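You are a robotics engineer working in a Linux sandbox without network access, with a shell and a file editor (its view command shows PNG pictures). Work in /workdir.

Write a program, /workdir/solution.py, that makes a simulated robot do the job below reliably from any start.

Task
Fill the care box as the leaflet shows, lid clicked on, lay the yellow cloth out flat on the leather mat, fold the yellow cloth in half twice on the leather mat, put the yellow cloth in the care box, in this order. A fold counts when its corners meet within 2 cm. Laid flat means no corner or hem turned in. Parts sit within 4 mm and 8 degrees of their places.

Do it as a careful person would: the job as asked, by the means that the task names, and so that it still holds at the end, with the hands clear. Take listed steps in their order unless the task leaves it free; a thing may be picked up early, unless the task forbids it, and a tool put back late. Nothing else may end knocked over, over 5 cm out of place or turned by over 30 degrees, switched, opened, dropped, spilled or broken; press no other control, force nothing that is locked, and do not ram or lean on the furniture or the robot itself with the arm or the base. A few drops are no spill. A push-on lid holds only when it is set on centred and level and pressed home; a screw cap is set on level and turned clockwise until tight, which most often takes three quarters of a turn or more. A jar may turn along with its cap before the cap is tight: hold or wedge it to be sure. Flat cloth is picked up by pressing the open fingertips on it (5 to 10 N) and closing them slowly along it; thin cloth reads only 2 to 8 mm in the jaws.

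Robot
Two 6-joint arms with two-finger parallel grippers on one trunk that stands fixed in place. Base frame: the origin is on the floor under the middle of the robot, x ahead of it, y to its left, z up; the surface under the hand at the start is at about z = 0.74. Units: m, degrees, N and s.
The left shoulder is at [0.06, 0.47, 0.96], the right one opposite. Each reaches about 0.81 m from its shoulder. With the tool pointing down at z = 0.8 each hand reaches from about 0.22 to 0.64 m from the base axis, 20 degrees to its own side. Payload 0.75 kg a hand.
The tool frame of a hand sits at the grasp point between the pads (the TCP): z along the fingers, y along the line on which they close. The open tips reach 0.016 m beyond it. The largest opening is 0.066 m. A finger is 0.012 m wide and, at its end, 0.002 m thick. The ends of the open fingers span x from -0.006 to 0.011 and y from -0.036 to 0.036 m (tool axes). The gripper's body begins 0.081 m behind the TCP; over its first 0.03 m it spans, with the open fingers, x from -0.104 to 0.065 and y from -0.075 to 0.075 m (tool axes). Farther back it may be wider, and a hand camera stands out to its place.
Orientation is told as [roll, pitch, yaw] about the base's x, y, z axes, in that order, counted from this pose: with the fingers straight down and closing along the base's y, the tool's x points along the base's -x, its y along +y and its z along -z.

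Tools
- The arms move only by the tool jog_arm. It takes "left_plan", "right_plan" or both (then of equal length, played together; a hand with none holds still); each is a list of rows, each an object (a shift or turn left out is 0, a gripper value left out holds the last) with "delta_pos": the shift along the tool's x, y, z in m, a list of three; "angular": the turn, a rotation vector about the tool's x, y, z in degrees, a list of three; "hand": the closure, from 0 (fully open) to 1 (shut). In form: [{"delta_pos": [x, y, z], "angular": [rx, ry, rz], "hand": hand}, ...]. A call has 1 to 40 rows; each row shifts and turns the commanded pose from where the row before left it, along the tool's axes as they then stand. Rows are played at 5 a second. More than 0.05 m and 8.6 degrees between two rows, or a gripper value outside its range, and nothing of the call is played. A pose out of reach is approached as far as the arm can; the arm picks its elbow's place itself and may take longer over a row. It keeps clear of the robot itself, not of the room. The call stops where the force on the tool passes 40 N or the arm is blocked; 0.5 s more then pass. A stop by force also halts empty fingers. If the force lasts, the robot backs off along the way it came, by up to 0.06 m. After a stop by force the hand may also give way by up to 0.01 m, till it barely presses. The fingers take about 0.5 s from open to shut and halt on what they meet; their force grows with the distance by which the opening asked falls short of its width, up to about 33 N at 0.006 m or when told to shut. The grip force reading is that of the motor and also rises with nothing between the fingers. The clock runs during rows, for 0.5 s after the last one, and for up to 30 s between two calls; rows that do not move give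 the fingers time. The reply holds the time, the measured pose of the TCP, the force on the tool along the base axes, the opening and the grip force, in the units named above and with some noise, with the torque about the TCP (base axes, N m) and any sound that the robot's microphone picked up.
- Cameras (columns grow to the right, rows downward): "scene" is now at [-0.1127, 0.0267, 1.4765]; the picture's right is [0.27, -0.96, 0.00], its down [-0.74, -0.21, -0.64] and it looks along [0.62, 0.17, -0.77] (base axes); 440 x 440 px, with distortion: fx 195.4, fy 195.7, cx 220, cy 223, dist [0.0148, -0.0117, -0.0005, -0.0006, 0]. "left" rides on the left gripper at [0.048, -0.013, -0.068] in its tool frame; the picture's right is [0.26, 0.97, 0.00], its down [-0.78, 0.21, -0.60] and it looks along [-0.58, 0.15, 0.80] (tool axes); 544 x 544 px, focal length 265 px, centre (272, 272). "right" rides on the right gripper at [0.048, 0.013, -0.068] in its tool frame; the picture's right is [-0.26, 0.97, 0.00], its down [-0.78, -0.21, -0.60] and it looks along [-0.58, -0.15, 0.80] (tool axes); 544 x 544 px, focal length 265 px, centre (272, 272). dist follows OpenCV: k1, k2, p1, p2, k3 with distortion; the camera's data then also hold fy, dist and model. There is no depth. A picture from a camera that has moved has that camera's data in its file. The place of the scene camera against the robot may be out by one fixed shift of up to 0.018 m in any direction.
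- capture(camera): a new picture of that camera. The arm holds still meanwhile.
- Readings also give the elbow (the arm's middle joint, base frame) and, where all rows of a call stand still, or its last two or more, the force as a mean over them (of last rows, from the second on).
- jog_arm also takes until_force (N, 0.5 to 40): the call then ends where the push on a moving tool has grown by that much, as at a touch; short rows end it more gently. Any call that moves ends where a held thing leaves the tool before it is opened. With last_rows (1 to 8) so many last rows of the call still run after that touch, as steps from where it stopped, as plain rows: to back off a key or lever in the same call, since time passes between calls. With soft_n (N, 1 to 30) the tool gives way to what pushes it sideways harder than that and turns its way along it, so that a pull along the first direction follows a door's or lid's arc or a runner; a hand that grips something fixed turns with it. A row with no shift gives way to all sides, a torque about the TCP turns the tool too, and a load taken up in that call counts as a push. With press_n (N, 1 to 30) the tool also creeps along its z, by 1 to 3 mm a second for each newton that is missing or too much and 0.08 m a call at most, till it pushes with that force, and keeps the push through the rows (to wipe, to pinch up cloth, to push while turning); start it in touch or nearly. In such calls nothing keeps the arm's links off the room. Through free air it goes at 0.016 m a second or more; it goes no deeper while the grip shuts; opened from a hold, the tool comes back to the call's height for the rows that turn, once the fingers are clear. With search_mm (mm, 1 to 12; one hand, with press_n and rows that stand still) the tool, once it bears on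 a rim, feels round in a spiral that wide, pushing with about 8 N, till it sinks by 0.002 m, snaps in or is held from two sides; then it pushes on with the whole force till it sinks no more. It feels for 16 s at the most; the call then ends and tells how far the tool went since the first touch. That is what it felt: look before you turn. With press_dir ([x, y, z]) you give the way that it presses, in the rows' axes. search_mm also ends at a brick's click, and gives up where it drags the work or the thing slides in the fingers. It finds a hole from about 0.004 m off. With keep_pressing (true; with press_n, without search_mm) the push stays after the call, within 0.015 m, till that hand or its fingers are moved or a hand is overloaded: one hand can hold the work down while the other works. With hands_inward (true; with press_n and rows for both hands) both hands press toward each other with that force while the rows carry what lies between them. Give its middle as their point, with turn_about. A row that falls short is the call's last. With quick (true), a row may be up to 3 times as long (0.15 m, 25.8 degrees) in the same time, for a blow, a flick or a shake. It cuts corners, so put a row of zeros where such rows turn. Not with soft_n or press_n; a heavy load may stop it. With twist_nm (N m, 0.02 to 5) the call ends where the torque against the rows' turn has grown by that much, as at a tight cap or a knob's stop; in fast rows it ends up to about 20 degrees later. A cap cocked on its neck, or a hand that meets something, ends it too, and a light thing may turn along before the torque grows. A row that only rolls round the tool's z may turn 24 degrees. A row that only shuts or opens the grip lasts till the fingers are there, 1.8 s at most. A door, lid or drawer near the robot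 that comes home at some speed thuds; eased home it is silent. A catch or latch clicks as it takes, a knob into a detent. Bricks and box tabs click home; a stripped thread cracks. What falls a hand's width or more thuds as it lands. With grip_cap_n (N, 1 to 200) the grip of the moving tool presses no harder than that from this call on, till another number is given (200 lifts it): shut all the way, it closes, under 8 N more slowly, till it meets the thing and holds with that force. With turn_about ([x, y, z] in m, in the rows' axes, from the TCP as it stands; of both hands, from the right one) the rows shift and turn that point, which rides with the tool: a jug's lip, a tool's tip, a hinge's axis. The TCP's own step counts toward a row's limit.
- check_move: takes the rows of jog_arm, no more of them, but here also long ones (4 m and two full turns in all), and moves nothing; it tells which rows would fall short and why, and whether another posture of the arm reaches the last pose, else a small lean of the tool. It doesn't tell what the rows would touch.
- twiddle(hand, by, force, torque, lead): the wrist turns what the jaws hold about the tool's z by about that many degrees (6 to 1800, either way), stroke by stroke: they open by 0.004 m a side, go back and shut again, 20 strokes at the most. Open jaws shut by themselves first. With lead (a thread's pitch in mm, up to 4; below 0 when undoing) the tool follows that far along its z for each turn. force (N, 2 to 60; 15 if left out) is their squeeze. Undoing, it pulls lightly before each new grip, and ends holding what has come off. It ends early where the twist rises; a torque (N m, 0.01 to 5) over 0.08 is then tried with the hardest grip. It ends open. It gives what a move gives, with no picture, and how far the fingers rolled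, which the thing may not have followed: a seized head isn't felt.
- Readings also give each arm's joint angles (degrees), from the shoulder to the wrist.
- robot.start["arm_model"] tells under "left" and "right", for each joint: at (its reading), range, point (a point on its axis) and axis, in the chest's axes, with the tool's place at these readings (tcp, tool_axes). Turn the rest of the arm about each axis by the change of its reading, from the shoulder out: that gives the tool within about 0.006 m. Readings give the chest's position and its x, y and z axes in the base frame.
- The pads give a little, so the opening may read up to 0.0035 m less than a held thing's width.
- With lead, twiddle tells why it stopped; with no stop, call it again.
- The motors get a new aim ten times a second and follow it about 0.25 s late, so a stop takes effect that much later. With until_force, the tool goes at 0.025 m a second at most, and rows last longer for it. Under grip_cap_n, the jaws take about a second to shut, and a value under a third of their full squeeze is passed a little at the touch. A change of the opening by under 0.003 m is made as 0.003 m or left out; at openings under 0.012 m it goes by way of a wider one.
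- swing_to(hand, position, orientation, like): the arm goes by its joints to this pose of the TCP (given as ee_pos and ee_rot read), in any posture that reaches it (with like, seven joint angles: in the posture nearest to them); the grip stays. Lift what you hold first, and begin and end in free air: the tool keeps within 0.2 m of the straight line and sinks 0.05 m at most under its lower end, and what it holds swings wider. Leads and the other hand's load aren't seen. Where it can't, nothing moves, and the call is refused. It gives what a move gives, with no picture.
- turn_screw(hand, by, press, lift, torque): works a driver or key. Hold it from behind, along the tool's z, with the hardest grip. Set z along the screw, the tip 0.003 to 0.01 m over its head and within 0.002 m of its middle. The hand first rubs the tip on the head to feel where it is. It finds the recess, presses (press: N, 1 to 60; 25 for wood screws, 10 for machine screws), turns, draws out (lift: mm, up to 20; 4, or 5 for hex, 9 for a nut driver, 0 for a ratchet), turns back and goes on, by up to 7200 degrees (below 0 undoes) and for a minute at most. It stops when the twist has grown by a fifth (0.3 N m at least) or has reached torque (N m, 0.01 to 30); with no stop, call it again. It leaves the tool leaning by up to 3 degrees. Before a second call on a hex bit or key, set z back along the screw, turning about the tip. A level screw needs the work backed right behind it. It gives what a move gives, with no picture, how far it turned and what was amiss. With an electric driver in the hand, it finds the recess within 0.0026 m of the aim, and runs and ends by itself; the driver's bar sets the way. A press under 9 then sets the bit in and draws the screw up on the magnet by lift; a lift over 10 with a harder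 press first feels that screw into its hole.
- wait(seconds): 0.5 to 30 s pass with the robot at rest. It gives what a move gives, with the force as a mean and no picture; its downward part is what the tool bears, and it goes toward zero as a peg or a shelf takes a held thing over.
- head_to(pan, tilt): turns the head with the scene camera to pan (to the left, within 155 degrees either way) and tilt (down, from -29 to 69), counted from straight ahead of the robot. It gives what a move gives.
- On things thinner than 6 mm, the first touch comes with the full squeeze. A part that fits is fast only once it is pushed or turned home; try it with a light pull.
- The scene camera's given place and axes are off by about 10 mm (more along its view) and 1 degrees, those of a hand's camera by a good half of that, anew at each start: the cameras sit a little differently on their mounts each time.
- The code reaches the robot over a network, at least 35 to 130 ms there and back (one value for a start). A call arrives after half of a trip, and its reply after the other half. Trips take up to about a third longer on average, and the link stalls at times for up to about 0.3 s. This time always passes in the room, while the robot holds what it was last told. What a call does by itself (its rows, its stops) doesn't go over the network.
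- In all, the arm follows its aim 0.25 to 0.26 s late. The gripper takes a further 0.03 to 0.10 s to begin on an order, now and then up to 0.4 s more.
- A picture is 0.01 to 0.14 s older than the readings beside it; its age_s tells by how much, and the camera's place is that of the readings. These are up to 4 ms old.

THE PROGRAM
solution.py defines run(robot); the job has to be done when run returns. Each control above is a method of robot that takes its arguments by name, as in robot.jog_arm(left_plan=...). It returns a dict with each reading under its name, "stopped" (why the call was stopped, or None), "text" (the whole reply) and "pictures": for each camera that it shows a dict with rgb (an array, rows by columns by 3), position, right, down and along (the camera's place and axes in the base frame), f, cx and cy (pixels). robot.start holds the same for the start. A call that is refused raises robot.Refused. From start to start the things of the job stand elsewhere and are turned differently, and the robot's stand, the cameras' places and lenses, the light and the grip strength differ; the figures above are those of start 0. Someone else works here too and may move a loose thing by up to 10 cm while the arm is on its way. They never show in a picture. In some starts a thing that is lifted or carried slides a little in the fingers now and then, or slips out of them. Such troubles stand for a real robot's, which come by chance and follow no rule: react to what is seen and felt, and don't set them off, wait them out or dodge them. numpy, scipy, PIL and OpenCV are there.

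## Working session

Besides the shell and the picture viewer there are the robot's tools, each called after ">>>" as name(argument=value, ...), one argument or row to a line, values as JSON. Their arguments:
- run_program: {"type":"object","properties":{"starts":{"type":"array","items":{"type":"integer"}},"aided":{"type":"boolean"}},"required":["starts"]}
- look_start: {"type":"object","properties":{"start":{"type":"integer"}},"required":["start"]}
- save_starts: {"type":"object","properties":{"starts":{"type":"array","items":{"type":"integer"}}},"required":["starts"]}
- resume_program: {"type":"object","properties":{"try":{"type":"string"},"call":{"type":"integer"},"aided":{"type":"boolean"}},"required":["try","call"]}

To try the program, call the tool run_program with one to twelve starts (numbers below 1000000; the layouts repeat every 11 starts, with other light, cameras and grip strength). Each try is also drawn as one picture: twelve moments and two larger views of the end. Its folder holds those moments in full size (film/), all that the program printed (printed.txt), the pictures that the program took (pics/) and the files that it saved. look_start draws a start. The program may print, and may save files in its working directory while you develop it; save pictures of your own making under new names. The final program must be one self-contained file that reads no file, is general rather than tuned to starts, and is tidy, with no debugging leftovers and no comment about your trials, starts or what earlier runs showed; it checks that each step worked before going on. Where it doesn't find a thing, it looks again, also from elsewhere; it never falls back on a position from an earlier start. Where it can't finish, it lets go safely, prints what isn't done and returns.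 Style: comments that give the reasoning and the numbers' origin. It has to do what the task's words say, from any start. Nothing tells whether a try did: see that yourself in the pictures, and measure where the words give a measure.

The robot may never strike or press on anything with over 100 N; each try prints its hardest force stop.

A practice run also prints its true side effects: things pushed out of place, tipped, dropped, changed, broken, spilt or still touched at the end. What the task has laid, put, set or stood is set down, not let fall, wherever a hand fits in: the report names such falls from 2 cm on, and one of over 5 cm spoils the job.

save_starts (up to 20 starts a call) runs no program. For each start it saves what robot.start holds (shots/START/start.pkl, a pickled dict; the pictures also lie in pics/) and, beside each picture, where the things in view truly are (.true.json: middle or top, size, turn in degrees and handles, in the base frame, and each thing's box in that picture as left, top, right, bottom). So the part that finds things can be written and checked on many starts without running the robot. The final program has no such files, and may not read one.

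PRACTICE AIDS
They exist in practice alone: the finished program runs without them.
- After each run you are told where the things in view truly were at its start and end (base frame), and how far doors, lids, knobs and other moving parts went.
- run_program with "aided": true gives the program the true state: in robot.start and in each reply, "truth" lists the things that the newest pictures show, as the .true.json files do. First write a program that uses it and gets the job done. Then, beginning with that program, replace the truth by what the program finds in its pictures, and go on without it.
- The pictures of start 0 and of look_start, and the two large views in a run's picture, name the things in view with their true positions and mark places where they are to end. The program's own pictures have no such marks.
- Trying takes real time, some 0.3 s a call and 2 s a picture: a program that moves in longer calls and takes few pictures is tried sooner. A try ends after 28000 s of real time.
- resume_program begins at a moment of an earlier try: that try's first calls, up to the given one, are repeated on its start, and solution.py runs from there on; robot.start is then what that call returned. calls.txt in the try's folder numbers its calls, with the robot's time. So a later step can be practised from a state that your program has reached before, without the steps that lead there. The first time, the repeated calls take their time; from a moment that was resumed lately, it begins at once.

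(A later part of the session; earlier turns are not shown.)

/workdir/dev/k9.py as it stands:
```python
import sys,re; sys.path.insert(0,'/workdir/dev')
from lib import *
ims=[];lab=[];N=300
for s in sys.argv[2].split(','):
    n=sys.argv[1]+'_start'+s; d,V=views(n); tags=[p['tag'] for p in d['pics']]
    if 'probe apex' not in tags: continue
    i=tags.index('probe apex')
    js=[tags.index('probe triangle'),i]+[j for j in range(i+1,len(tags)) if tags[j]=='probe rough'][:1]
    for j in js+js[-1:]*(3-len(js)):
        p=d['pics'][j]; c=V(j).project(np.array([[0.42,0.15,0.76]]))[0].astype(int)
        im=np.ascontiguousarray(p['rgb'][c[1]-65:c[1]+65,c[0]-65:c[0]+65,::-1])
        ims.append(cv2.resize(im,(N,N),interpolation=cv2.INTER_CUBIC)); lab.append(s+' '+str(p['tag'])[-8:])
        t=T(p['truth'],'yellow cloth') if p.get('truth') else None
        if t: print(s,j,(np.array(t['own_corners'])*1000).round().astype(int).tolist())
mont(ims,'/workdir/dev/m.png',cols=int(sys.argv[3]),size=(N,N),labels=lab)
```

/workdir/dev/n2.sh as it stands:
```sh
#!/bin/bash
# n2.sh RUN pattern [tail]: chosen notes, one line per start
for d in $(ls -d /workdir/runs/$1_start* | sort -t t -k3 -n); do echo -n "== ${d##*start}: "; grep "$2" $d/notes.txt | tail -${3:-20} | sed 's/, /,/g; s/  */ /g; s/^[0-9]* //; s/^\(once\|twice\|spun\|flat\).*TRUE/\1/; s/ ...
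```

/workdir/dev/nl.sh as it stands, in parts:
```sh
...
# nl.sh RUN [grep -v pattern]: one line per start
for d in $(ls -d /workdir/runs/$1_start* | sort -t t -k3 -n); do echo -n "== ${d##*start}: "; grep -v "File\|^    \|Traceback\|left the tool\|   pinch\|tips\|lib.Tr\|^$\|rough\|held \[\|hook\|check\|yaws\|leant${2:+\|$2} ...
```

>>> run_program(
  starts=[100,101,102,103,104,105,106,107,108,109,110,111],
  aided=true,
)

```text
start 100: the program ran to its end; ended at 620 s after 402 calls; force stops 0; side effects: none; picture: runs/168_start100/film.png
truly, at the start (base frame, m): care box middle [0.425, 0.459, 0.752], turned 81.0 degrees; polish tin middle [0.517, -0.023, 0.759], turned -69.0 degrees; polish brush middle [0.651, -0.134, 0.757], turned 77.0 degrees; polish tin lid middle [0.557, -0.11, 0.745], turned 173.0 degrees; yellow cloth middle [0.389, -0.132, 0.758], its own corners [[0.358, -0.022, 0.741], [0.364, -0.124, 0.741], [0.49, -0.229, 0.741], [0.319, -0.151, 0.741]], 24% lying open; leather mat top [0.455, 0.195, 0.742], turned -90.0 degrees; care box top [0.461, 0.453, 0.746], turned 81.0 degrees; drip pan middle [0.315, -0.26, 0.745], turned -90.0 degrees; drip pan middle [0.41, -0.26, 0.745], turned -90.0 degrees; drip pan middle [0.315, -0.355, 0.745], turned -90.0 degrees
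truly, at the end (base frame, m): care box middle [0.458, 0.502, 0.751], turned -92.0 degrees; polish tin middle [0.517, -0.023, 0.759], turned -69.0 degrees; polish brush middle [0.651, -0.134, 0.757], turned 77.0 degrees; polish tin lid middle [0.557, -0.11, 0.745], turned 173.0 degrees; yellow cloth middle [0.328, 0.148, 0.735], its own corners [[0.449, -0.012, 0.741], [0.245, 0.037, 0.68], [0.237, 0.307, 0.7], [0.481, 0.271, 0.748]], 80% lying open; leather mat top [0.455, 0.195, 0.742], turned -90.0 degrees; care box top [0.421, 0.504, 0.745], turned -92.0 degrees; drip pan middle [0.315, -0.355, 0.745], turned -90.0 degrees; drip pan middle [0.41, -0.355, 0.745], turned -90.0 degrees; long candle arm middle [0.31, -0.595, 0.769], turned -90.0 degrees; drip pan middle [0.315, -0.26, 0.745], turned -90.0 degrees; drip pan middle [0.41, -0.26, 0.745], turned -90.0 degrees; drip pan middle [0.5, -0.307, 0.745], turned -90.0 degrees; candlestick foot middle [0.49, -0.595, 0.819], turned -90.0 degrees; short candle arm middle [0.585, -0.32, 0.767], turned -90.0 degrees

start 101: the program ran to its end; ended at 624 s after 405 calls; force stops 0; side effects: care cloth is still touched; picture: runs/168_start101/film.png
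truly, at the start (base frame, m): care box middle [0.457, 0.382, 0.753], turned 84.0 degrees; polish tin middle [0.476, -0.088, 0.759], turned -104.0 degrees; polish brush middle [0.615, -0.075, 0.757], turned -3.0 degrees; polish tin lid middle [0.607, -0.167, 0.745], turned 68.0 degrees; yellow cloth middle [0.389, -0.132, 0.758], its own corners [[0.358, -0.022, 0.741], [0.364, -0.124, 0.741], [0.49, -0.228, 0.741], [0.319, -0.151, 0.741]], 24% lying open; leather mat top [0.455, 0.195, 0.742], turned -90.0 degrees; care box top [0.494, 0.378, 0.747], turned 84.0 degrees; long candle arm middle [0.31, -0.595, 0.769], turned -90.0 degrees; candlestick foot middle [0.49, -0.595, 0.819], turned -90.0 degrees; drip pan middle [0.315, -0.355, 0.745], turned -90.0 degrees; drip pan middle [0.41, -0.355, 0.745], turned -90.0 degrees
truly, at the end (base frame, m): care box middle [0.438, 0.505, 0.751], turned -90.0 degrees; polish tin middle [0.476, -0.088, 0.759], turned -104.0 degrees; polish brush middle [0.615, -0.075, 0.757], turned -3.0 degrees; polish tin lid middle [0.607, -0.167, 0.745], turned 68.0 degrees; yellow cloth middle [0.348, 0.12, 0.75], its own corners [[0.313, 0.318, 0.743], [0.433, 0.115, 0.742], [0.284, -0.044, 0.758], [0.471, 0.141, 0.743]], 36% lying open; leather mat top [0.455, 0.195, 0.742], turned -90.0 degrees; care box top [0.401, 0.505, 0.745], turned -90.0 degrees; drip pan middle [0.315, -0.26, 0.745], turned -90.0 degrees; drip pan middle [0.315, -0.355, 0.745], turned -90.0 degrees; drip pan middle [0.5, -0.307, 0.745], turned -90.0 degrees; drip pan middle [0.41, -0.355, 0.745], turned -90.0 degrees; care kit leaflet middle [0.798, 0.188, 0.873], turned -89.0 degrees; short candle arm middle [0.585, -0.32, 0.767], turned -90.0 degrees

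start 102: the program ran to its end; ended at 622 s after 416 calls; force stops 0; side effects: care cloth is still touched; picture: runs/168_start102/film.png
truly, at the start (base frame, m): care box middle [0.387, 0.442, 0.752], turned -178.0 degrees; polish tin middle [0.661, 0.179, 0.76], turned -9.0 degrees; polish brush middle [0.559, -0.066, 0.757], turned -2.0 degrees; polish tin lid middle [0.614, -0.151, 0.745], turned 100.0 degrees; yellow cloth middle [0.389, -0.132, 0.758], its own corners [[0.358, -0.022, 0.741], [0.364, -0.124, 0.741], [0.49, -0.229, 0.741], [0.319, -0.151, 0.741]], 24% lying open; leather mat top [0.455, 0.195, 0.742], turned -90.0 degrees; care box top [0.385, 0.479, 0.746], turned -178.0 degrees; drip pan middle [0.315, -0.26, 0.745], turned -90.0 degrees; drip pan middle [0.41, -0.26, 0.745], turned -90.0 degrees; drip pan middle [0.5, -0.307, 0.745], turned -90.0 degrees; drip pan middle [0.315, -0.355, 0.745], turned -90.0 degrees; drip pan middle [0.41, -0.355, 0.745], turned -90.0 degrees; short candle arm middle [0.585, -0.32, 0.767], turned -90.0 degrees; care kit leaflet middle [0.813, 0.159, 0.873], turned -87.0 degrees
truly, at the end (base frame, m): care box middle [0.457, 0.502, 0.751], turned -90.0 degrees; polish tin middle [0.661, 0.179, 0.76], turned -9.0 degrees; polish brush middle [0.559, -0.066, 0.757], turned -2.0 degrees; polish tin lid middle [0.614, -0.151, 0.745], turned 100.0 degrees; yellow cloth middle [0.426, 0.157, 0.743], its own corners [[0.583, 0.022, 0.747], [0.29, 0.004, 0.741], [0.268, 0.289, 0.748], [0.56, 0.31, 0.743]], 98% lying open; leather mat top [0.455, 0.195, 0.742], turned -90.0 degrees; care box top [0.42, 0.502, 0.745], turned -90.0 degrees; care kit leaflet middle [0.813, 0.159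, 0.873], turned -87.0 degrees; drip pan middle [0.315, -0.355, 0.745], turned -90.0 degrees; drip pan middle [0.41, -0.355, 0.745], turned -90.0 degrees; long candle arm middle [0.31, -0.595, 0.769], turned -90.0 degrees; drip pan middle [0.315, -0.26, 0.745], turned -90.0 degrees; drip pan middle [0.41, -0.26, 0.745], turned -90.0 degrees; drip pan middle [0.5, -0.307, 0.745], turned -90.0 degrees; candlestick foot middle [0.49, -0.595, 0.819], turned -90.0 degrees; short candle arm middle [0.585, -0.32, 0.767], turned -90.0 degrees

start 103: the program ran to its end; ended at 631 s after 421 calls; force stops 0; side effects: care cloth is still touched; picture: runs/168_start103/film.png
truly, at the start (base frame, m): care box middle [0.489, 0.428, 0.752], turned -101.0 degrees; polish tin middle [0.465, -0.044, 0.759], turned -2.0 degrees; polish brush middle [0.68, -0.154, 0.757], turned -9.0 degrees; polish tin lid middle [0.568, -0.142, 0.745], turned 91.0 degrees; yellow cloth middle [0.389, -0.132, 0.758], its own corners [[0.358, -0.022, 0.741], [0.364, -0.124, 0.741], [0.49, -0.228, 0.741], [0.319, -0.151, 0.741]], 24% lying open; leather mat top [0.455, 0.195, 0.742], turned -90.0 degrees; care box top [0.453, 0.435, 0.746], turned -101.0 degrees; long candle arm middle [0.31, -0.595, 0.769], turned -90.0 degrees; candlestick foot middle [0.49, -0.595, 0.819], turned -90.0 degrees; drip pan middle [0.315, -0.355, 0.745], turned -90.0 degrees; drip pan middle [0.41, -0.355, 0.745], turned -90.0 degrees; care kit leaflet middle [0.796, 0.174, 0.873], turned -96.0 degrees; candlestick leaflet middle [0.779, -0.595, 0.873], turned -90.0 degrees; drip pan middle [0.5, -0.307, 0.745], turned -90.0 degrees
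truly, at the end (base frame, m): care box middle [0.441, 0.504, 0.751], turned -90.0 degrees; polish tin middle [0.465, -0.044, 0.759], turned -2.0 degrees; polish brush middle [0.68, -0.154, 0.757], turned -9.0 degrees; polish tin lid middle [0.568, -0.142, 0.745], turned 91.0 degrees; yellow cloth middle [0.411, 0.184, 0.752], its own corners [[0.428, 0.206, 0.746], [0.411, 0.333, 0.762], [0.427, 0.099, 0.746], [0.382, -0.001, 0.741]], 52% lying open; leather mat top [0.455, 0.195, 0.742], turned -90.0 degrees; care box top [0.404, 0.504, 0.745], turned -90.0 degrees; drip pan middle [0.315, -0.355, 0.745], turned -90.0 degrees; drip pan middle [0.41, -0.355, 0.745], turned -90.0 degrees; long candle arm middle [0.31, -0.595, 0.769], turned -90.0 degrees; drip pan middle [0.315, -0.26, 0.745], turned -90.0 degrees; drip pan middle [0.41, -0.26, 0.745], turned -90.0 degrees; drip pan middle [0.5, -0.307, 0.745], turned -90.0 degrees; care kit leaflet middle [0.796, 0.174, 0.873], turned -96.0 degrees; candlestick foot middle [0.49, -0.595, 0.819], turned -90.0 degrees; short candle arm middle [0.585, -0.32, 0.767], turned -90.0 degrees

start 104: the program ran to its end; ended at 624 s after 404 calls; force stops 0; side effects: care cloth is still touched; picture: runs/168_start104/film.png
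truly, at the start (base frame, m): care box middle [0.472, 0.415, 0.753], turned -11.0 degrees; polish tin middle [0.521, -0.056, 0.759], turned 172.0 degrees; polish brush middle [0.608, -0.088, 0.757], turned 102.0 degrees; polish tin lid middle [0.521, -0.142, 0.745], turned 95.0 degrees; yellow cloth middle [0.389, -0.132, 0.758], its own corners [[0.358, -0.022, 0.741], [0.364, -0.124, 0.741], [0.49, -0.229, 0.741], [0.319, -0.151, 0.741]], 24% lying open; leather mat top [0.455, 0.195, 0.742], turned -90.0 degrees; care box top [0.465, 0.378, 0.747], turned -11.0 degrees; long candle arm middle [0.31, -0.595, 0.769], turned -90.0 degrees; candlestick foot middle [0.49, -0.595, 0.819], turned -90.0 degrees; drip pan middle [0.315, -0.355, 0.745], turned -90.0 degrees; drip pan middle [0.41, -0.355, 0.745], turned -90.0 degrees; candlestick leaflet middle [0.779, -0.595, 0.873], turned -90.0 degrees
truly, at the end (base frame, m): care box middle [0.448, 0.503, 0.751], turned -90.0 degrees; polish tin middle [0.521, -0.056, 0.759], turned 172.0 degrees; polish brush middle [0.608, -0.088, 0.757], turned 102.0 degrees; polish tin lid middle [0.521, -0.142, 0.745], turned 95.0 degrees; yellow cloth middle [0.358, 0.116, 0.75], its own corners [[0.438, 0.084, 0.744], [0.315, -0.037, 0.747], [0.494, 0.111, 0.743], [0.289, 0.284, 0.773]], 43% lying open; leather mat top [0.455, 0.195, 0.742], turned -90.0 degrees; care box top [0.411, 0.503, 0.745], turned -90.0 degrees; drip pan middle [0.315, -0.26, 0.745], turned -90.0 degrees; drip pan middle [0.41, -0.26, 0.745], turned -90.0 degrees; drip pan middle [0.315, -0.355, 0.745], turned -90.0 degrees; drip pan middle [0.41, -0.355, 0.745], turned -90.0 degrees; short candle arm middle [0.585, -0.32, 0.767], turned -90.0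 degrees

start 105: the program ran to its end; ended at 622 s after 384 calls; force stops 0; side effects: none; picture: runs/168_start105/film.png
truly, at the start (base frame, m): care box middle [0.489, 0.421, 0.753], turned -162.0 degrees; polish tin middle [0.576, -0.02, 0.759], turned -97.0 degrees; polish brush middle [0.676, 0.196, 0.757], turned -101.0 degrees; polish tin lid middle [0.616, -0.114, 0.745], turned -123.0 degrees; yellow cloth middle [0.389, -0.132, 0.758], its own corners [[0.358, -0.022, 0.741], [0.364, -0.124, 0.741], [0.49, -0.229, 0.741], [0.319, -0.151, 0.741]], 24% lying open; leather mat top [0.455, 0.195, 0.742], turned -90.0 degrees; care box top [0.478, 0.456, 0.746], turned -162.0 degrees; drip pan middle [0.315, -0.26, 0.745], turned -90.0 degrees; drip pan middle [0.41, -0.26, 0.745], turned -90.0 degrees; drip pan middle [0.5, -0.307, 0.745], turned -90.0 degrees; drip pan middle [0.315, -0.355, 0.745], turned -90.0 degrees; drip pan middle [0.41, -0.355, 0.745], turned -90.0 degrees; short candle arm middle [0.585, -0.32, 0.767], turned -90.0 degrees
truly, at the end (base frame, m): care box middle [0.45, 0.502, 0.751], turned -90.0 degrees; polish tin middle [0.576, -0.02, 0.759], turned -97.0 degrees; polish brush middle [0.676, 0.196, 0.757], turned -101.0 degrees; polish tin lid middle [0.616, -0.114, 0.745], turned -123.0 degrees; yellow cloth middle [0.475, 0.194, 0.75], its own corners [[0.506, 0.049, 0.747], [0.33, 0.088, 0.743], [0.395, 0.371, 0.748], [0.498, 0.262, 0.745]], 64% lying open; leather mat top [0.455, 0.195, 0.742], turned -90.0 degrees; care box top [0.413, 0.502, 0.745], turned -90.0 degrees; drip pan middle [0.315, -0.355, 0.745], turned -90.0 degrees; drip pan middle [0.41, -0.355, 0.745], turned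 -90.0 degrees; long candle arm middle [0.31, -0.595, 0.769], turned -90.0 degrees; drip pan middle [0.315, -0.26, 0.745], turned -90.0 degrees; drip pan middle [0.41, -0.26, 0.745], turned -90.0 degrees; drip pan middle [0.5, -0.307, 0.745], turned -90.0 degrees; candlestick foot middle [0.49, -0.595, 0.819], turned -90.0 degrees; short candle arm middle [0.585, -0.32, 0.767], turned -90.0 degrees; care kit leaflet middle [0.813, 0.153, 0.873], turned -90.0 degrees

start 106: the program ran to its end; ended at 622 s after 391 calls; force stops 0; side effects: care cloth is still touched; picture: runs/168_start106/film.png
truly, at the start (base frame, m): care box middle [0.454, 0.416, 0.753], turned 59.0 degrees; polish tin middle [0.493, -0.046, 0.759], turned -85.0 degrees; polish brush middle [0.628, -0.075, 0.757], turned -74.0 degrees; polish tin lid middle [0.661, 0.113, 0.747], turned 31.0 degrees; yellow cloth middle [0.389, -0.132, 0.758], its own corners [[0.358, -0.022, 0.741], [0.364, -0.124, 0.741], [0.49, -0.229, 0.741], [0.319, -0.151, 0.741]], 24% lying open; leather mat top [0.455, 0.195, 0.742], turned -90.0 degrees; care box top [0.486, 0.397, 0.747], turned 59.0 degrees; drip pan middle [0.315, -0.26, 0.745], turned -90.0 degrees; drip pan middle [0.41, -0.26, 0.745], turned -90.0 degrees; drip pan middle [0.315, -0.355, 0.745], turned -90.0 degrees; drip pan middle [0.41, -0.355, 0.745], turned -90.0 degrees
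truly, at the end (base frame, m): care box middle [0.441, 0.502, 0.751], turned -90.0 degrees; polish tin middle [0.493, -0.046, 0.759], turned -85.0 degrees; polish brush middle [0.628, -0.075, 0.757], turned -74.0 degrees; polish tin lid middle [0.661, 0.113, 0.747], turned 31.0 degrees; yellow cloth middle [0.43, 0.177, 0.756], its own corners [[0.381, 0.159, 0.756], [0.42, 0.342, 0.757], [0.342, 0.106, 0.743], [0.536, 0.046, 0.763]], 37% lying open; leather mat top [0.455, 0.195, 0.742], turned -90.0 degrees; care box top [0.404, 0.501, 0.745], turned -90.0 degrees; drip pan middle [0.315, -0.355, 0.745], turned -90.0 degrees; drip pan middle [0.41, -0.355, 0.745], turned -90.0 degrees; long candle arm middle [0.31, -0.595, 0.769], turned -90.0 degrees; drip pan middle [0.315, -0.26, 0.745], turned -90.0 degrees; drip pan middle [0.41, -0.26, 0.745], turned -90.0 degrees; drip pan middle [0.5, -0.307, 0.745], turned -90.0 degrees; care kit leaflet middle [0.809, 0.185, 0.873], turned -90.0 degrees; candlestick foot middle [0.49, -0.595, 0.819], turned -90.0 degrees; short candle arm middle [0.585, -0.32, 0.767], turned -90.0 degrees

start 107: the program ran to its end; ended at 622 s after 404 calls; force stops 0; side effects: care cloth is still touched; picture: runs/168_start107/film.png
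truly, at the start (base frame, m): care box middle [0.537, 0.444, 0.753], turned -9.0 degrees; polish tin middle [0.483, -0.009, 0.759], turned 81.0 degrees; polish brush middle [0.625, 0.082, 0.759], turned 124.0 degrees; polish tin lid middle [0.615, -0.06, 0.745], turned -85.0 degrees; yellow cloth middle [0.389, -0.082, 0.758], its own corners [[0.358, 0.028, 0.741], [0.364, -0.074, 0.741], [0.49, -0.178, 0.741], [0.319, -0.101, 0.741]], 24% lying open; leather mat top [0.455, 0.245, 0.742], turned -90.0 degrees; care box top [0.531, 0.408, 0.747], turned -9.0 degrees; drip pan middle [0.315, -0.21, 0.745], turned -90.0 degrees; drip pan middle [0.41, -0.21, 0.745], turned -90.0 degrees; drip pan middle [0.5, -0.257, 0.745], turned -90.0 degrees; drip pan middle [0.315, -0.305, 0.745], turned -90.0 degrees; drip pan middle [0.41, -0.305, 0.745], turned -90.0 degrees; short candle arm middle [0.585, -0.27, 0.767], turned -90.0 degrees
truly, at the end (base frame, m): care box middle [0.456, 0.553, 0.751], turned -90.0 degrees; polish tin middle [0.495, -0.01, 0.759], turned 80.0 degrees; polish brush middle [0.625, 0.082, 0.759], turned 124.0 degrees; polish tin lid middle [0.615, -0.06, 0.745], turned -85.0 degrees; yellow cloth middle [0.352, 0.113, 0.749], its own corners [[0.287, -0.02, 0.775], [0.358, 0.102, 0.742], [0.331, 0.314, 0.754], [0.366, 0.096, 0.742]], 38% lying open; leather mat top [0.455, 0.245, 0.742], turned -90.0 degrees; care box top [0.419, 0.553, 0.745], turned -90.0 degrees; drip pan middle [0.315, -0.21, 0.745], turned -90.0 degrees; drip pan middle [0.315, -0.305, 0.745], turned -90.0 degrees; drip pan middle [0.5, -0.257, 0.745], turned -90.0 degrees; short candle arm middle [0.585, -0.27, 0.767], turned -90.0 degrees

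start 108: the program ran to its end; ended at 633 s after 388 calls; force stops 0; side effects: care cloth is still touched; picture: runs/168_start108/film.png
truly, at the start (base frame, m): care box middle [0.414, 0.419, 0.753], turned 177.0 degrees; polish tin middle [0.59, -0.036, 0.759], turned -91.0 degrees; polish brush middle [0.645, -0.203, 0.757], turned -90.0 degrees; polish tin lid middle [0.522, -0.143, 0.745], turned 49.0 degrees; yellow cloth middle [0.389, -0.132, 0.758], its own corners [[0.358, -0.022, 0.741], [0.364, -0.124, 0.741], [0.49, -0.229, 0.741], [0.319, -0.151, 0.741]], 24% lying open; leather mat top [0.455, 0.195, 0.742], turned -90.0 degrees; care box top [0.416, 0.456, 0.746], turned 177.0 degrees; drip pan middle [0.315, -0.26, 0.745], turned -90.0 degrees; drip pan middle [0.41, -0.26, 0.745], turned -90.0 degrees; drip pan middle [0.315, -0.355, 0.745], turned -90.0 degrees; drip pan middle [0.41, -0.355, 0.745], turned -90.0 degrees; drip pan middle [0.5, -0.307, 0.745], turned -90.0 degrees; short candle arm middle [0.585, -0.32, 0.767], turned -90.0 degrees
truly, at the end (base frame, m): care box middle [0.447, 0.501, 0.751], turned -91.0 degrees; polish tin middle [0.59, -0.036, 0.759], turned -91.0 degrees; polish brush middle [0.645, -0.203, 0.757], turned -90.0 degrees; polish tin lid middle [0.522, -0.143, 0.745], turned 49.0 degrees; yellow cloth middle [0.399, 0.242, 0.76], its own corners [[0.39, 0.25, 0.749], [0.4, 0.192, 0.747], [0.357, 0.116, 0.756], [0.401, 0.284, 0.742]], 26% lying open; leather mat top [0.455, 0.195, 0.742], turned -90.0 degrees; care box top [0.41, 0.502, 0.745], turned -91.0 degrees; drip pan middle [0.315, -0.355, 0.745], turned -90.0 degrees; drip pan middle [0.41, -0.355, 0.745], turned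 -90.0 degrees; long candle arm middle [0.31, -0.595, 0.769], turned -90.0 degrees; drip pan middle [0.315, -0.26, 0.745], turned -90.0 degrees; drip pan middle [0.41, -0.26, 0.745], turned -90.0 degrees; care kit leaflet middle [0.771, 0.144, 0.873], turned -89.0 degrees; drip pan middle [0.5, -0.307, 0.745], turned -90.0 degrees; candlestick foot middle [0.49, -0.595, 0.819], turned -90.0 degrees; short candle arm middle [0.585, -0.32, 0.767], turned -90.0 degrees

start 109: the program ran to its end; ended at 620 s after 373 calls; force stops 0; side effects: none; picture: runs/168_start109/film.png
truly, at the start (base frame, m): care box middle [0.491, 0.42, 0.753], turned -123.0 degrees; polish tin middle [0.479, -0.052, 0.759], turned 141.0 degrees; polish brush middle [0.599, -0.077, 0.757], turned -94.0 degrees; polish tin lid middle [0.688, -0.198, 0.745], turned -65.0 degrees; yellow cloth middle [0.389, -0.132, 0.758], its own corners [[0.358, -0.022, 0.741], [0.364, -0.124, 0.741], [0.49, -0.229, 0.741], [0.319, -0.151, 0.741]], 24% lying open; leather mat top [0.455, 0.195, 0.742], turned -90.0 degrees; care box top [0.46, 0.441, 0.746], turned -123.0 degrees; long candle arm middle [0.31, -0.595, 0.769], turned -90.0 degrees; candlestick foot middle [0.49, -0.595, 0.819], turned -90.0 degrees; drip pan middle [0.315, -0.355, 0.745], turned -90.0 degrees; drip pan middle [0.41, -0.355, 0.745], turned -90.0 degrees
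truly, at the end (base frame, m): care box middle [0.449, 0.503, 0.751], turned -90.0 degrees; polish tin middle [0.48, -0.062, 0.759], turned 139.0 degrees; polish brush middle [0.599, -0.077, 0.757], turned -94.0 degrees; polish tin lid middle [0.688, -0.198, 0.745], turned -65.0 degrees; yellow cloth middle [0.455, 0.192, 0.751], its own corners [[0.537, 0.04, 0.745], [0.325, 0.08, 0.744], [0.329, 0.304, 0.748], [0.508, 0.288, 0.747]], 56% lying open; leather mat top [0.455, 0.195, 0.742], turned -90.0 degrees; care box top [0.412, 0.503, 0.745], turned -90.0 degrees; care kit leaflet middle [0.8, 0.261, 0.873], turned -88.0 degrees; drip pan middle [0.315, -0.355, 0.745], turned -90.0 degrees; drip pan middle [0.41, -0.355, 0.745], turned -90.0 degrees; long candle arm middle [0.31, -0.595, 0.769], turned -90.0 degrees; drip pan middle [0.315, -0.26, 0.745], turned -90.0 degrees; drip pan middle [0.41, -0.26, 0.745], turned -90.0 degrees; drip pan middle [0.5, -0.307, 0.745], turned -90.0 degrees; candlestick foot middle [0.49, -0.595, 0.819], turned -90.0 degrees; short candle arm middle [0.585, -0.32, 0.767], turned -90.0 degrees

start 110: the program ran to its end; ended at 430 s after 290 calls; force stops 0; side effects: none; picture: runs/168_start110/film.png
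truly, at the start (base frame, m): care box middle [0.435, 0.39, 0.753], turned -28.0 degrees; polish tin middle [0.567, -0.036, 0.759], turned -91.0 degrees; polish brush middle [0.638, -0.175, 0.757], turned 77.0 degrees; polish tin lid middle [0.513, -0.116, 0.745], turned -83.0 degrees; yellow cloth middle [0.389, -0.132, 0.758], its own corners [[0.358, -0.022, 0.741], [0.364, -0.124, 0.741], [0.49, -0.228, 0.741], [0.319, -0.151, 0.741]], 24% lying open; leather mat top [0.455, 0.195, 0.742], turned -90.0 degrees; care box top [0.418, 0.357, 0.747], turned -28.0 degrees; long candle arm middle [0.31, -0.595, 0.769], turned -90.0 degrees; candlestick foot middle [0.49, -0.595, 0.819], turned -90.0 degrees; drip pan middle [0.41, -0.355, 0.745], turned -90.0 degrees; drip pan middle [0.315, -0.355, 0.745], turned -90.0 degrees
truly, at the end (base frame, m): care box middle [0.454, 0.503, 0.751], turned -91.0 degrees; polish tin middle [0.567, -0.036, 0.759], turned -91.0 degrees; polish brush middle [0.638, -0.175, 0.757], turned 77.0 degrees; polish tin lid middle [0.513, -0.116, 0.745], turned -83.0 degrees; yellow cloth middle [0.435, 0.171, 0.743], its own corners [[0.576, 0.318, 0.745], [0.579, 0.026, 0.743], [0.291, 0.029, 0.744], [0.287, 0.319, 0.743]], 98% lying open; leather mat top [0.455, 0.195, 0.742], turned -90.0 degrees; care box top [0.417, 0.504, 0.745], turned -91.0 degrees; drip pan middle [0.315, -0.355, 0.745], turned -90.0 degrees; drip pan middle [0.41, -0.355, 0.745], turned -90.0 degrees; long candle arm middle [0.31, -0.595, 0.769], turned -90.0 degrees; drip pan middle [0.315, -0.26, 0.745], turned -90.0 degrees; drip pan middle [0.41, -0.26, 0.745], turned -90.0 degrees; drip pan middle [0.5, -0.307, 0.745], turned -90.0 degrees; candlestick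 foot middle [0.49, -0.595, 0.819], turned -90.0 degrees; short candle arm middle [0.585, -0.32, 0.767], turned -90.0 degrees

start 111: the program ran to its end; ended at 622 s after 386 calls; force stops 0; side effects: none; picture: runs/168_start111/film.png
truly, at the start (base frame, m): care box middle [0.425, 0.459, 0.752], turned 81.0 degrees; polish tin middle [0.517, -0.023, 0.759], turned -69.0 degrees; polish brush middle [0.651, -0.134, 0.757], turned 77.0 degrees; polish tin lid middle [0.557, -0.11, 0.745], turned 173.0 degrees; yellow cloth middle [0.389, -0.132, 0.758], its own corners [[0.358, -0.022, 0.741], [0.364, -0.124, 0.741], [0.49, -0.229, 0.741], [0.319, -0.151, 0.741]], 24% lying open; leather mat top [0.455, 0.195, 0.742], turned -90.0 degrees; care box top [0.461, 0.453, 0.746], turned 81.0 degrees; drip pan middle [0.315, -0.26, 0.745], turned -90.0 degrees; drip pan middle [0.41, -0.26, 0.745], turned -90.0 degrees; flat offcut middle [0.265, 0.752, 0.888], turned -173.0 degrees; care kit leaflet middle [0.821, 0.238, 0.873], turned -90.0 degrees; drip pan middle [0.315, -0.355, 0.745], turned -90.0 degrees; drip pan middle [0.41, -0.355, 0.745], turned -90.0 degrees
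truly, at the end (base frame, m): care box middle [0.458, 0.5, 0.751], turned -92.0 degrees; polish tin middle [0.517, -0.023, 0.759], turned -69.0 degrees; polish brush middle [0.651, -0.134, 0.757], turned 77.0 degrees; polish tin lid middle [0.557, -0.11, 0.745], turned 173.0 degrees; yellow cloth middle [0.453, 0.167, 0.748], its own corners [[0.283, 0.284, 0.75], [0.546, 0.281, 0.743], [0.594, 0.041, 0.763], [0.411, 0.053, 0.744]], 76% lying open; leather mat top [0.455, 0.195, 0.742], turned -90.0 degrees; care box top [0.421, 0.502, 0.745], turned -92.0 degrees; drip pan middle [0.315, -0.355, 0.745], turned -90.0 degrees; drip pan middle [0.41, -0.355, 0.745], turned -90.0 degrees; long candle arm middle [0.31, -0.595, 0.769], turned -90.0 degrees; drip pan middle [0.315, -0.26, 0.745], turned -90.0 degrees; drip pan middle [0.41, -0.26, 0.745], turned -90.0 degrees; drip pan middle [0.5, -0.307, 0.745], turned -90.0 degrees; care kit leaflet middle [0.821, 0.238, 0.873], turned -90.0 degrees; candlestick foot middle [0.49, -0.595, 0.819], turned -90.0 degrees; short candle arm middle [0.585, -0.32, 0.767], turned -90.0 degrees
```

```bash
cd /workdir; dev/n2.sh 168 'P mid\|P end\|PACKET\|FLAT\|EDGE' | cut -c1-200; for s in $(seq 100 111); do echo "== $s"; awk '/PACKET|again/{p=1} p' runs/168_start$s/notes.txt | sed 's/, /,/g; s/  */ /g; s/^[0-9]* //; s/width 0.0*/w/; s/tip left/L/; s/tip right/R/; s/\.0//g' | cut -c1-60 | grep -v 'crease 0\|pin \|^$\|pinch\|hidden\|P trail\|P rough\|yaws' | tr '\n' '|'; echo; done
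```

```text
== 100: FLAT 253.6|EDGE 4.9 2.7 -2.9|mid A [452,333] D [-5,-1] B [1,0,7] C [-9,-10,10] 762|end A [460,341] D [-5,-2] B [3,-2,4] C [10,-12,7] 761|PACKET True 407.8|
== 101: FLAT 253.0|EDGE 5.0 2.2 -3.7|mid A [447,341] D [-4,1] B [-4,9,1] C [-7,-19,4] 780|end A [438,326] D [-4,1] B [5,15,0] C [17,5,1] 765|PACKET False 432.4|
== 102: FLAT 253.0|EDGE 5.7 2.4 -4.3|mid A [455,332] D [-5,2] B [-8,0,1] C [-6,-27,9] 761|end A [459,336] D [-3,0] B [2,-1,1] C [11,-16,5] 761|PACKET False 410.3|
== 103: FLAT 231.6|EDGE 11.9 4.6 -14.5|mid A [452,343] D [-4,-1] B [-6,1,6] C [-11,-23,13] 762|end A [451,333] D [-4,-1] B [-2,0,8] C [10,-12,6] 763|PACKET True 399.7|
== 104: FLAT 236.0|EDGE -0.9 -11.6 -10.3|mid A [451,323] D [-2,0] B [-15,6,4] C [-23,0,9] 761|end A [454,321] D [-3,-1] B [-9,3,1] C [-7,4,4] 759|PACKET True 378.9|
== 105: FLAT 252.7|EDGE 12.3 0.8 -16.5|mid A [443,339] D [-5,0] B [-5,1,11] C [-5,-3,10] 761|end A [448,340] D [-5,0] B [-1,1,5] C [5,-3,5] 759|PACKET True 400.7|
== 106: FLAT 251.3|EDGE 18.7 -2.5 -4.2|mid A [457,347] D [-3,-1] B [-14,7,5] C [-15,-68,10] 776|end A [461,327] D [-2,-1] B [-10,7,2] C [-1,-10,6] 763|PACKET True 462.5|
== 107: FLAT 244.3|EDGE 1.2 0.6 -6.0|mid A [459,366] D [-3,0] B [3,-4,1] C [-11,-8,0] 760|end A [449,327] D [-2,-1] B [9,-7,1] C [12,-8,1] 758|PACKET False 429.2|
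== 108: FLAT 251.7|EDGE 0.5 3.1 -11.1|mid A [449,334] D [-3,-1] B [3,-6,-1] C [4,-8,0] 757|end A [455,334] D [-2,-1] B [8,-6,1] C [9,-10,1] 757|PACKET True 401.5|
== 109: FLAT 261.4|EDGE 0.6 -1.1 -7.0|mid A [462,322] D [-6,-1] B [-15,1,14] C [-30,-13,13] 770|end A [463,325] D [-6,-2] B [-11,2,6] C [-14,-2,6] 772|PACKET True 426.8|
== 110: FLAT 247.7|FLAT 429.7|
== 111: FLAT 247.1|EDGE 7.7 5.1 -15.1|mid A [448,332] D [-5,0] B [-2,3,4] C [-4,-18,3] 762|end A [459,335] D [-5,0] B [-2,1,4] C [4,-8,4] 761|PACKET True 398.1|
== 100
PACKET True 407.8|rough [0.384 0.268 0.747] 0.27 False|L [457,345] -129|w22|trailed 331|R [426,-21] 101|w19|P triangle A [291,-65] D [156,137] CB [-194,192] 783|L [475,123] -177|w|L [480,114] -177|STOP 333 in row 6 (left hand): the held thing left the tool|w19|P apex A [290,-65] D [162,132] CB [-124,208] 787|rough [0.442 0.169 0.747] 0.7 False|tips [[349,31],[583,260]]|take left [345,324] True [-30,-111]|w74|take right [350,41] False [34,114]|w19|lying 0.47|time up|
== 101
PACKET False 432.4|rough [0.383 0.256 0.747] 0.27 False|L [452,340] -124|w22|trailed 311|L [408,5] 99|w22|trailed 272|L [377,55] 64|w32|trailed 295|L [413,20] 64|w18|trailed 332|R [471,-13] 74|w29|P triangle A [307,302] D [162,-169] CB [-146,-138] 782|L [476,131] -177|w|time up|
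== 102
PACKET False 410.3|rough [0.38 0.263 0.747] 0.26 False|L [455,340] -128|w2|trailed 361|R [394,-37] 90|w2|P triangle A [278,-82] D [207,183] CB [-166,201] 778|L [480,106] 176|w|L [482,81] 164|w17|P apex A [278,-81] D [189,148] CB [-106,216] 784|rough [0.42 0.205 0.747] 0.78 False|tips []|take left [311,360] True [-11,-92]|w26|take right [295,111] False [-16,64]|w17|lying 0.4|time up|
== 103
PACKET True 399.7|rough [0.389 0.255 0.748] 0.26 False|L [459,332] -129|w2|trailed 315|L [420,-1] 92|w23|trailed 312|R [399,4] 60|w31|P triangle A [310,300] D [49,-277] CB [-108,-158] 774|L [431,102] -174|w2|P apex A [357,298] D [1,-278] CB [-112,-163] 775|rough [0.453 0.217 0.748] 0.59 False|tips [[331,342]]|take left [331,342] True [7,-75]|w2|take right [370,101] False [33,113]|take right [365,115] False [27,107]|a corner of the cloth was not gripped; trying again|rough [0.455 0.224 0.748] 0.58 False|L [564,309] -135|w27|trailed 318|time up|
== 104
PACKET True 378.9|rough [0.378 0.251 0.747] 0.25 False|L [449,329] -126|w21|trailed 361|R [426,-44] 91|w21|P triangle A [276,-90] D [201,196] CB [-196,210] 776|L [480,111] 177|w9|P apex A [276,-90] D [200,183] CB [-161,220] 778|STOP 314 in row 4 (left hand): the held thing left the tool|the cloth slipped; trying again|rough [0.349 098 0.747] 0.45 False|L [311,304] -88|w24|trailed 361|R [324,-40] 73|w24|P triangle A [276,-65] D [186,176] CB [-194,206] 785|L [478,118] -179|w21|P apex A [276,-65] D [190,172] CB [-151,206] 787|rough [0.478 0.224 0.747] 0.43 False|L [586,303] -140|w21|trailed 346|R [434,-30] 90|w21|time up|
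== 105
PACKET True 400.7|rough [0.376 0.268 0.748] 0.26 False|L [448,344] -130|w22|trailed 241|L [395,71] 85|w19|trailed 259|L [464,55] 100|w22|trailed 345|R [410,-35] 92|w22|P triangle A [294,-63] D [85,155] CB [-35,170] 799|L [433,150] -172|w18|P apex A [294,-63] D [84,154] CB [6,171] 796|rough [0.459 0.201 0.748] 0.68 False|tips [[333,90]]|take left [397,373] True [-32,-116]|time up|
== 106
PACKET True 462.5|rough [0.389 0.26 0.746] 0.25 False|L [459,335] -126|w26|L [466,336] -130|w21|trailed 172|L [463,145] 119|w21|trailed 281|L [444,37] 97|w18|trailed 308|R [547,45] 90|R [546,44] 90|R [546,44] 90|a tip of the cloth was not gripped; trying again|rough [0.44 0.171 0.746] 0.41 False|L [443,337] -129|w21|time up|
== 107
PACKET False 429.2|rough [0.374 0.258 0.748] 0.26 False|L [446,332] -128|w21|trailed 322|L [379,38] 107|w37|trailed 246|L [357,104] 86|w2|trailed 365|R [425,-12] 81|w22|P triangle A [287,-21] D [75,158] CB [-55,203] 779|L [424,85] 165|w|L [424,101] 179|w|time up|
== 108
PACKET True 401.5|rough [0.388 0.255 0.748] 0.26 False|L [458,334] -127|w24|L [470,341] -131|w27|L [479,346] -125|w27|trailed 154|L [481,169] 114|w7|trailed 310|R [516,22] 93|w2|P triangle A [336,39] D [-53,249] B [-42,-87,18] C [0,81,-1]|L [364,94] -177|w2|P apex A [342,44] D [-41,223] B [-48,-93,18] C [-4,71,-1] 77|SHORT [('left',[369,209,1108],[397,244,1119]),('right',[357,|STOP 365 in row 3 (right hand): the held thing left the tool|the cloth slipped; trying again|rough [0.421 0.268 0.748] 0.16 False|L [481,328] -130|w36|trailed 213|time up|
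== 109
PACKET True 426.8|rough [0.392 0.248 0.748] 0.25 False|L [464,326] -129|w22|trailed 230|L [441,84] 98|w31|trailed 242|L [380,78] 72|w22|trailed 368|R [446,-44] 86|w18|P triangle A [289,-94] D [133,212] CB [-158,184] 782|L [459,124] -176|w17|P apex A [283,-93] D [142,210] CB [-115,181] 783|rough [0.455 0.192 0.748] 0.57 False|L [548,305] -132|time up|
== 110
the cloth slipped; trying again|rough [0.437 0.182 0.747] 0.89 False|tips [[305,42],[586,54],[548,344]]|take left [318,336] True [0,-97]|w2|take right [291,57] True [-3,90]|w2|lying 0.57|flat 0.985 [286,292,294,289] [413,408] [105,108,97,94] [424,|taut 0.970 [287,291,290,288] [406,411] [107,107,96,100] [434|FLAT 429.7|
== 111
PACKET True 398.1|rough [0.382 0.263 0.748] 0.26 False|L [455,341] -130|w22|trailed 308|L [350,16] 88|w27|trailed 296|L [480,22] 105|w2|trailed 299|L [437,11] 95|w18|trailed 349|R [409,-40] 82|STOP 356 in row 4 (right hand): the held thing left the tool|w22|P triangle A [289,300] D [150,-195] CB [-146,-162] 792|L [449,89] 171|w17|P apex A [337,302] D [104,-209] CB [-153,-158] 795|rough [0.44 0.18 0.748] 0.76 False|time up|
```

```bash
cd /workdir && python3 dev/k9.py 168 100,101,102,103,104,105,106,107,108,109,111 6 | head -0; python3 dev/k9.py 168 100,101,102,103,104,105,106,107,108,109,111 6 > /dev/null
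```

```text
Exception ignored on flushing sys.stdout:
BrokenPipeError: [Errno 32] Broken pipe
```

View /workdir/dev/m.png

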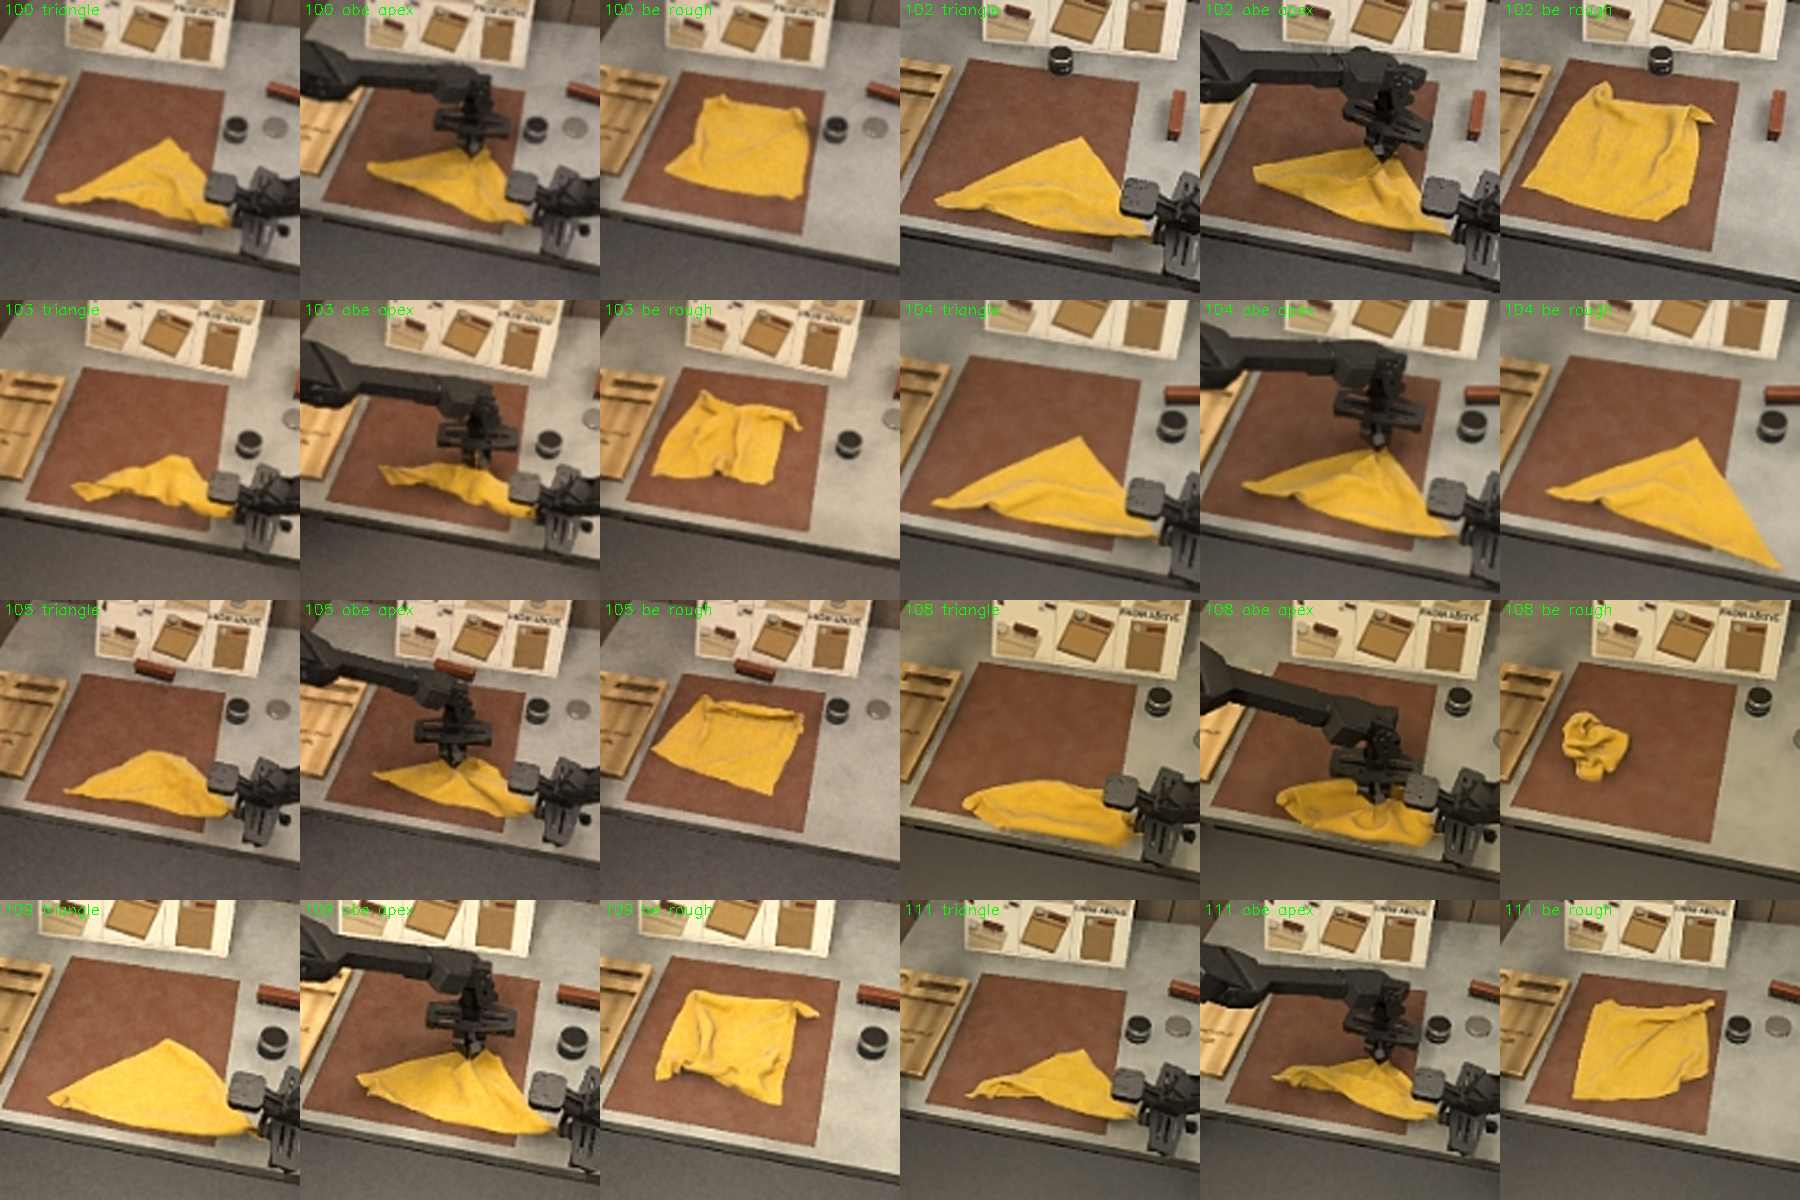

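```bash
cd /workdir && dev/n2.sh 168 '^[0-9]* twice\|crease 0' | cut -c1-10 >/dev/null; for s in $(seq 100 111); do echo -n "$s "; grep -h ' twice\|crease 0' runs/168_start$s/notes.txt | sed 's/, /,/g; s/  */ /g' | tr '\n' '|'; echo; done; sed -n '/FLAT/q;p' runs/168_start100/notes.txt | grep -v 'pinch\|hidden' | cut -c1-130; echo; sed -n '/FLAT/q;p' runs/166_start2/notes.txt | grep -v 'pinch\|hidden' | cut -c1-130; echo; sed -n '/FLAT/,/again/p' runs/168_start110/notes.txt | cut -c1-130; sed -n '/FLAT/q;p' runs/168_start104/notes.txt | grep -v 'pinch\|hidden' | cut -c1-130
```

```text
100 273 crease 0.036|273 twice 0.243 [145,141,150,139] [208,199] [99,95,110,101] [385,270] 4 TRUE 0.26 z761 [4,5,8,12,16,18]|274 crease 0.036|
101 297 crease 0.038|297 twice 0.258 [150,140,160,128] [212,198] [100,95,115,106] [386,256] 5 TRUE 0.26 z765 [4,16,16,17,18,21]|
102 289 crease 0.067|289 twice 0.251 [148,147,147,144] [207,208] [100,90,125,94] [383,264] 2 TRUE 0.27 z761 [2,3,5,17,19,21]|
103 283 crease 0.056|283 twice 0.245 [148,144,146,140] [207,202] [102,89,123,100] [391,255] 3 TRUE 0.26 z763 [2,2,4,16,17,18]|284 crease 0.056|
104 266 crease 0.038|266 twice 0.247 [152,143,143,145] [207,205] [102,87,103,98] [382,251] 4 TRUE 0.26 z759 [2,3,6,7,8,9]|267 crease 0.038|
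105 257 crease 0.037|257 twice 0.242 [146,138,152,140] [208,199] [103,93,100,101] [377,268] 1 TRUE 0.25 z759 [1,4,5,6,7,10]|258 crease 0.037|
106 276 crease 0.286|298 twice 0.241 [147,141,143,144] [205,201] [102,94,112,94] [391,260] -1 TRUE 0.26 z763 [2,9,10,11,12,19]|299 crease 0.077|
107 295 crease 0.034|295 twice 0.251 [148,135,156,141] [207,203] [109,97,102,106] [376,257] 0 TRUE 0.26 z758 [2,3,11,13,14,16]|
108 261 crease 0.053|261 twice 0.240 [148,135,152,140] [208,199] [100,95,104,97] [390,257] 1 TRUE 0.26 z757 [2,4,10,11,13,14]|262 crease 0.053|
109 277 crease 0.083|277 twice 0.241 [148,142,144,143] [206,202] [104,90,101,96] [393,249] 3 TRUE 0.26 z772 [5,6,6,8,11,14]|278 crease 0.083|
110 
111 272 crease 0.047|272 twice 0.241 [148,142,145,141] [207,201] [95,95,102,97] [384,265] 2 TRUE 0.25 z761 [2,3,5,9,11,12]|273 crease 0.047|
81 rough [ 0.399 -0.153  0.747] 0.2 True
82    P rough A [358, -22] D [-39, -129] B [6, -102, 0] C [132, -207, 0] 792
91    tips [[493.0, -221.0], [323.0, -148.0]]
95    take left [322.0, -146.0] True [23, -78]
103    width 0.0019
108    take right [481.0, -227.0] True [129, -147]
116 STOP 116 in row 6 (right hand): the held thing left the tool
117    width 0.0019
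117    yaws {'right': np.float64(-90.00000000000003), 'left': np.float64(-90.0)}
121    lying 0.65
149 flat 0.965 [282, 289, 291, 285] [414, 398] [100, 105, 98, 107] [425, 184] -4 TRUE 0.97 z749 [285, 286, 290, 293, 400, 416]
170 taut 0.967 [286, 291, 290, 287] [407, 408] [101, 105, 100, 107] [435, 179] 0 TRUE 0.97 z749 [409, 409]

29 rough [ 0.401 -0.16   0.747] 0.21 True
38    tips [[497.0, -230.0], [327.0, -153.0]]
42    take left [325.0, -151.0] True [21, -79]
50    width 0.0022
55    take right [482.0, -234.0] True [125, -148]
62    width 0.0021
62    yaws {'right': np.float64(-90.0), 'left': np.float64(-90.0)}
66    lying 0.62
89 flat 0.968 [283, 288, 291, 285] [414, 396] [103, 108, 103, 108] [436, 181] -3 TRUE 0.97 z749 [283, 285, 291, 291, 396, 417]
111 taut 0.954 [284, 288, 285, 284] [399, 407] [107, 111, 104, 109] [445, 177] 0 TRUE 0.95 z749 [403, 409]

166 FLAT 247.7
178    pinch left [ 1.1 -1.6  1.5] 0 1
179 STOP 179 in row 6 (left hand): the held thing left the tool
180    width 0.0017
201    pinch right [ 0.6 -4.5  1.4] 24 2
202    width 0.0017
203 STOP 203 in row 4 (right hand): the held thing left the tool
203 the cloth slipped; trying again
290 FLAT 429.7
81 rough [ 0.399 -0.154  0.747] 0.21 True
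82    P rough A [358, -22] D [-39, -129] B [6, -102, 0] C [132, -207, 0] 792
91    tips [[496.0, -223.0], [326.0, -147.0]]
95    take left [324.0, -147.0] True [23, -78]
101    width 0.0021
106    take right [486.0, -232.0] True [127, -146]
114    width 0.0021
114    yaws {'right': np.float64(-90.0), 'left': np.float64(-90.0)}
118    lying 0.66
145 flat 0.964 [283, 290, 292, 287] [415, 399] [103, 104, 103, 102] [429, 181] -2 TRUE 0.97 z749 [282, 287, 292, 293, 398, 417]
167 taut 0.962 [285, 293, 289, 286] [404, 411] [105, 106, 101, 104] [439, 179] 0 TRUE 0.96 z749 [406, 411]
```

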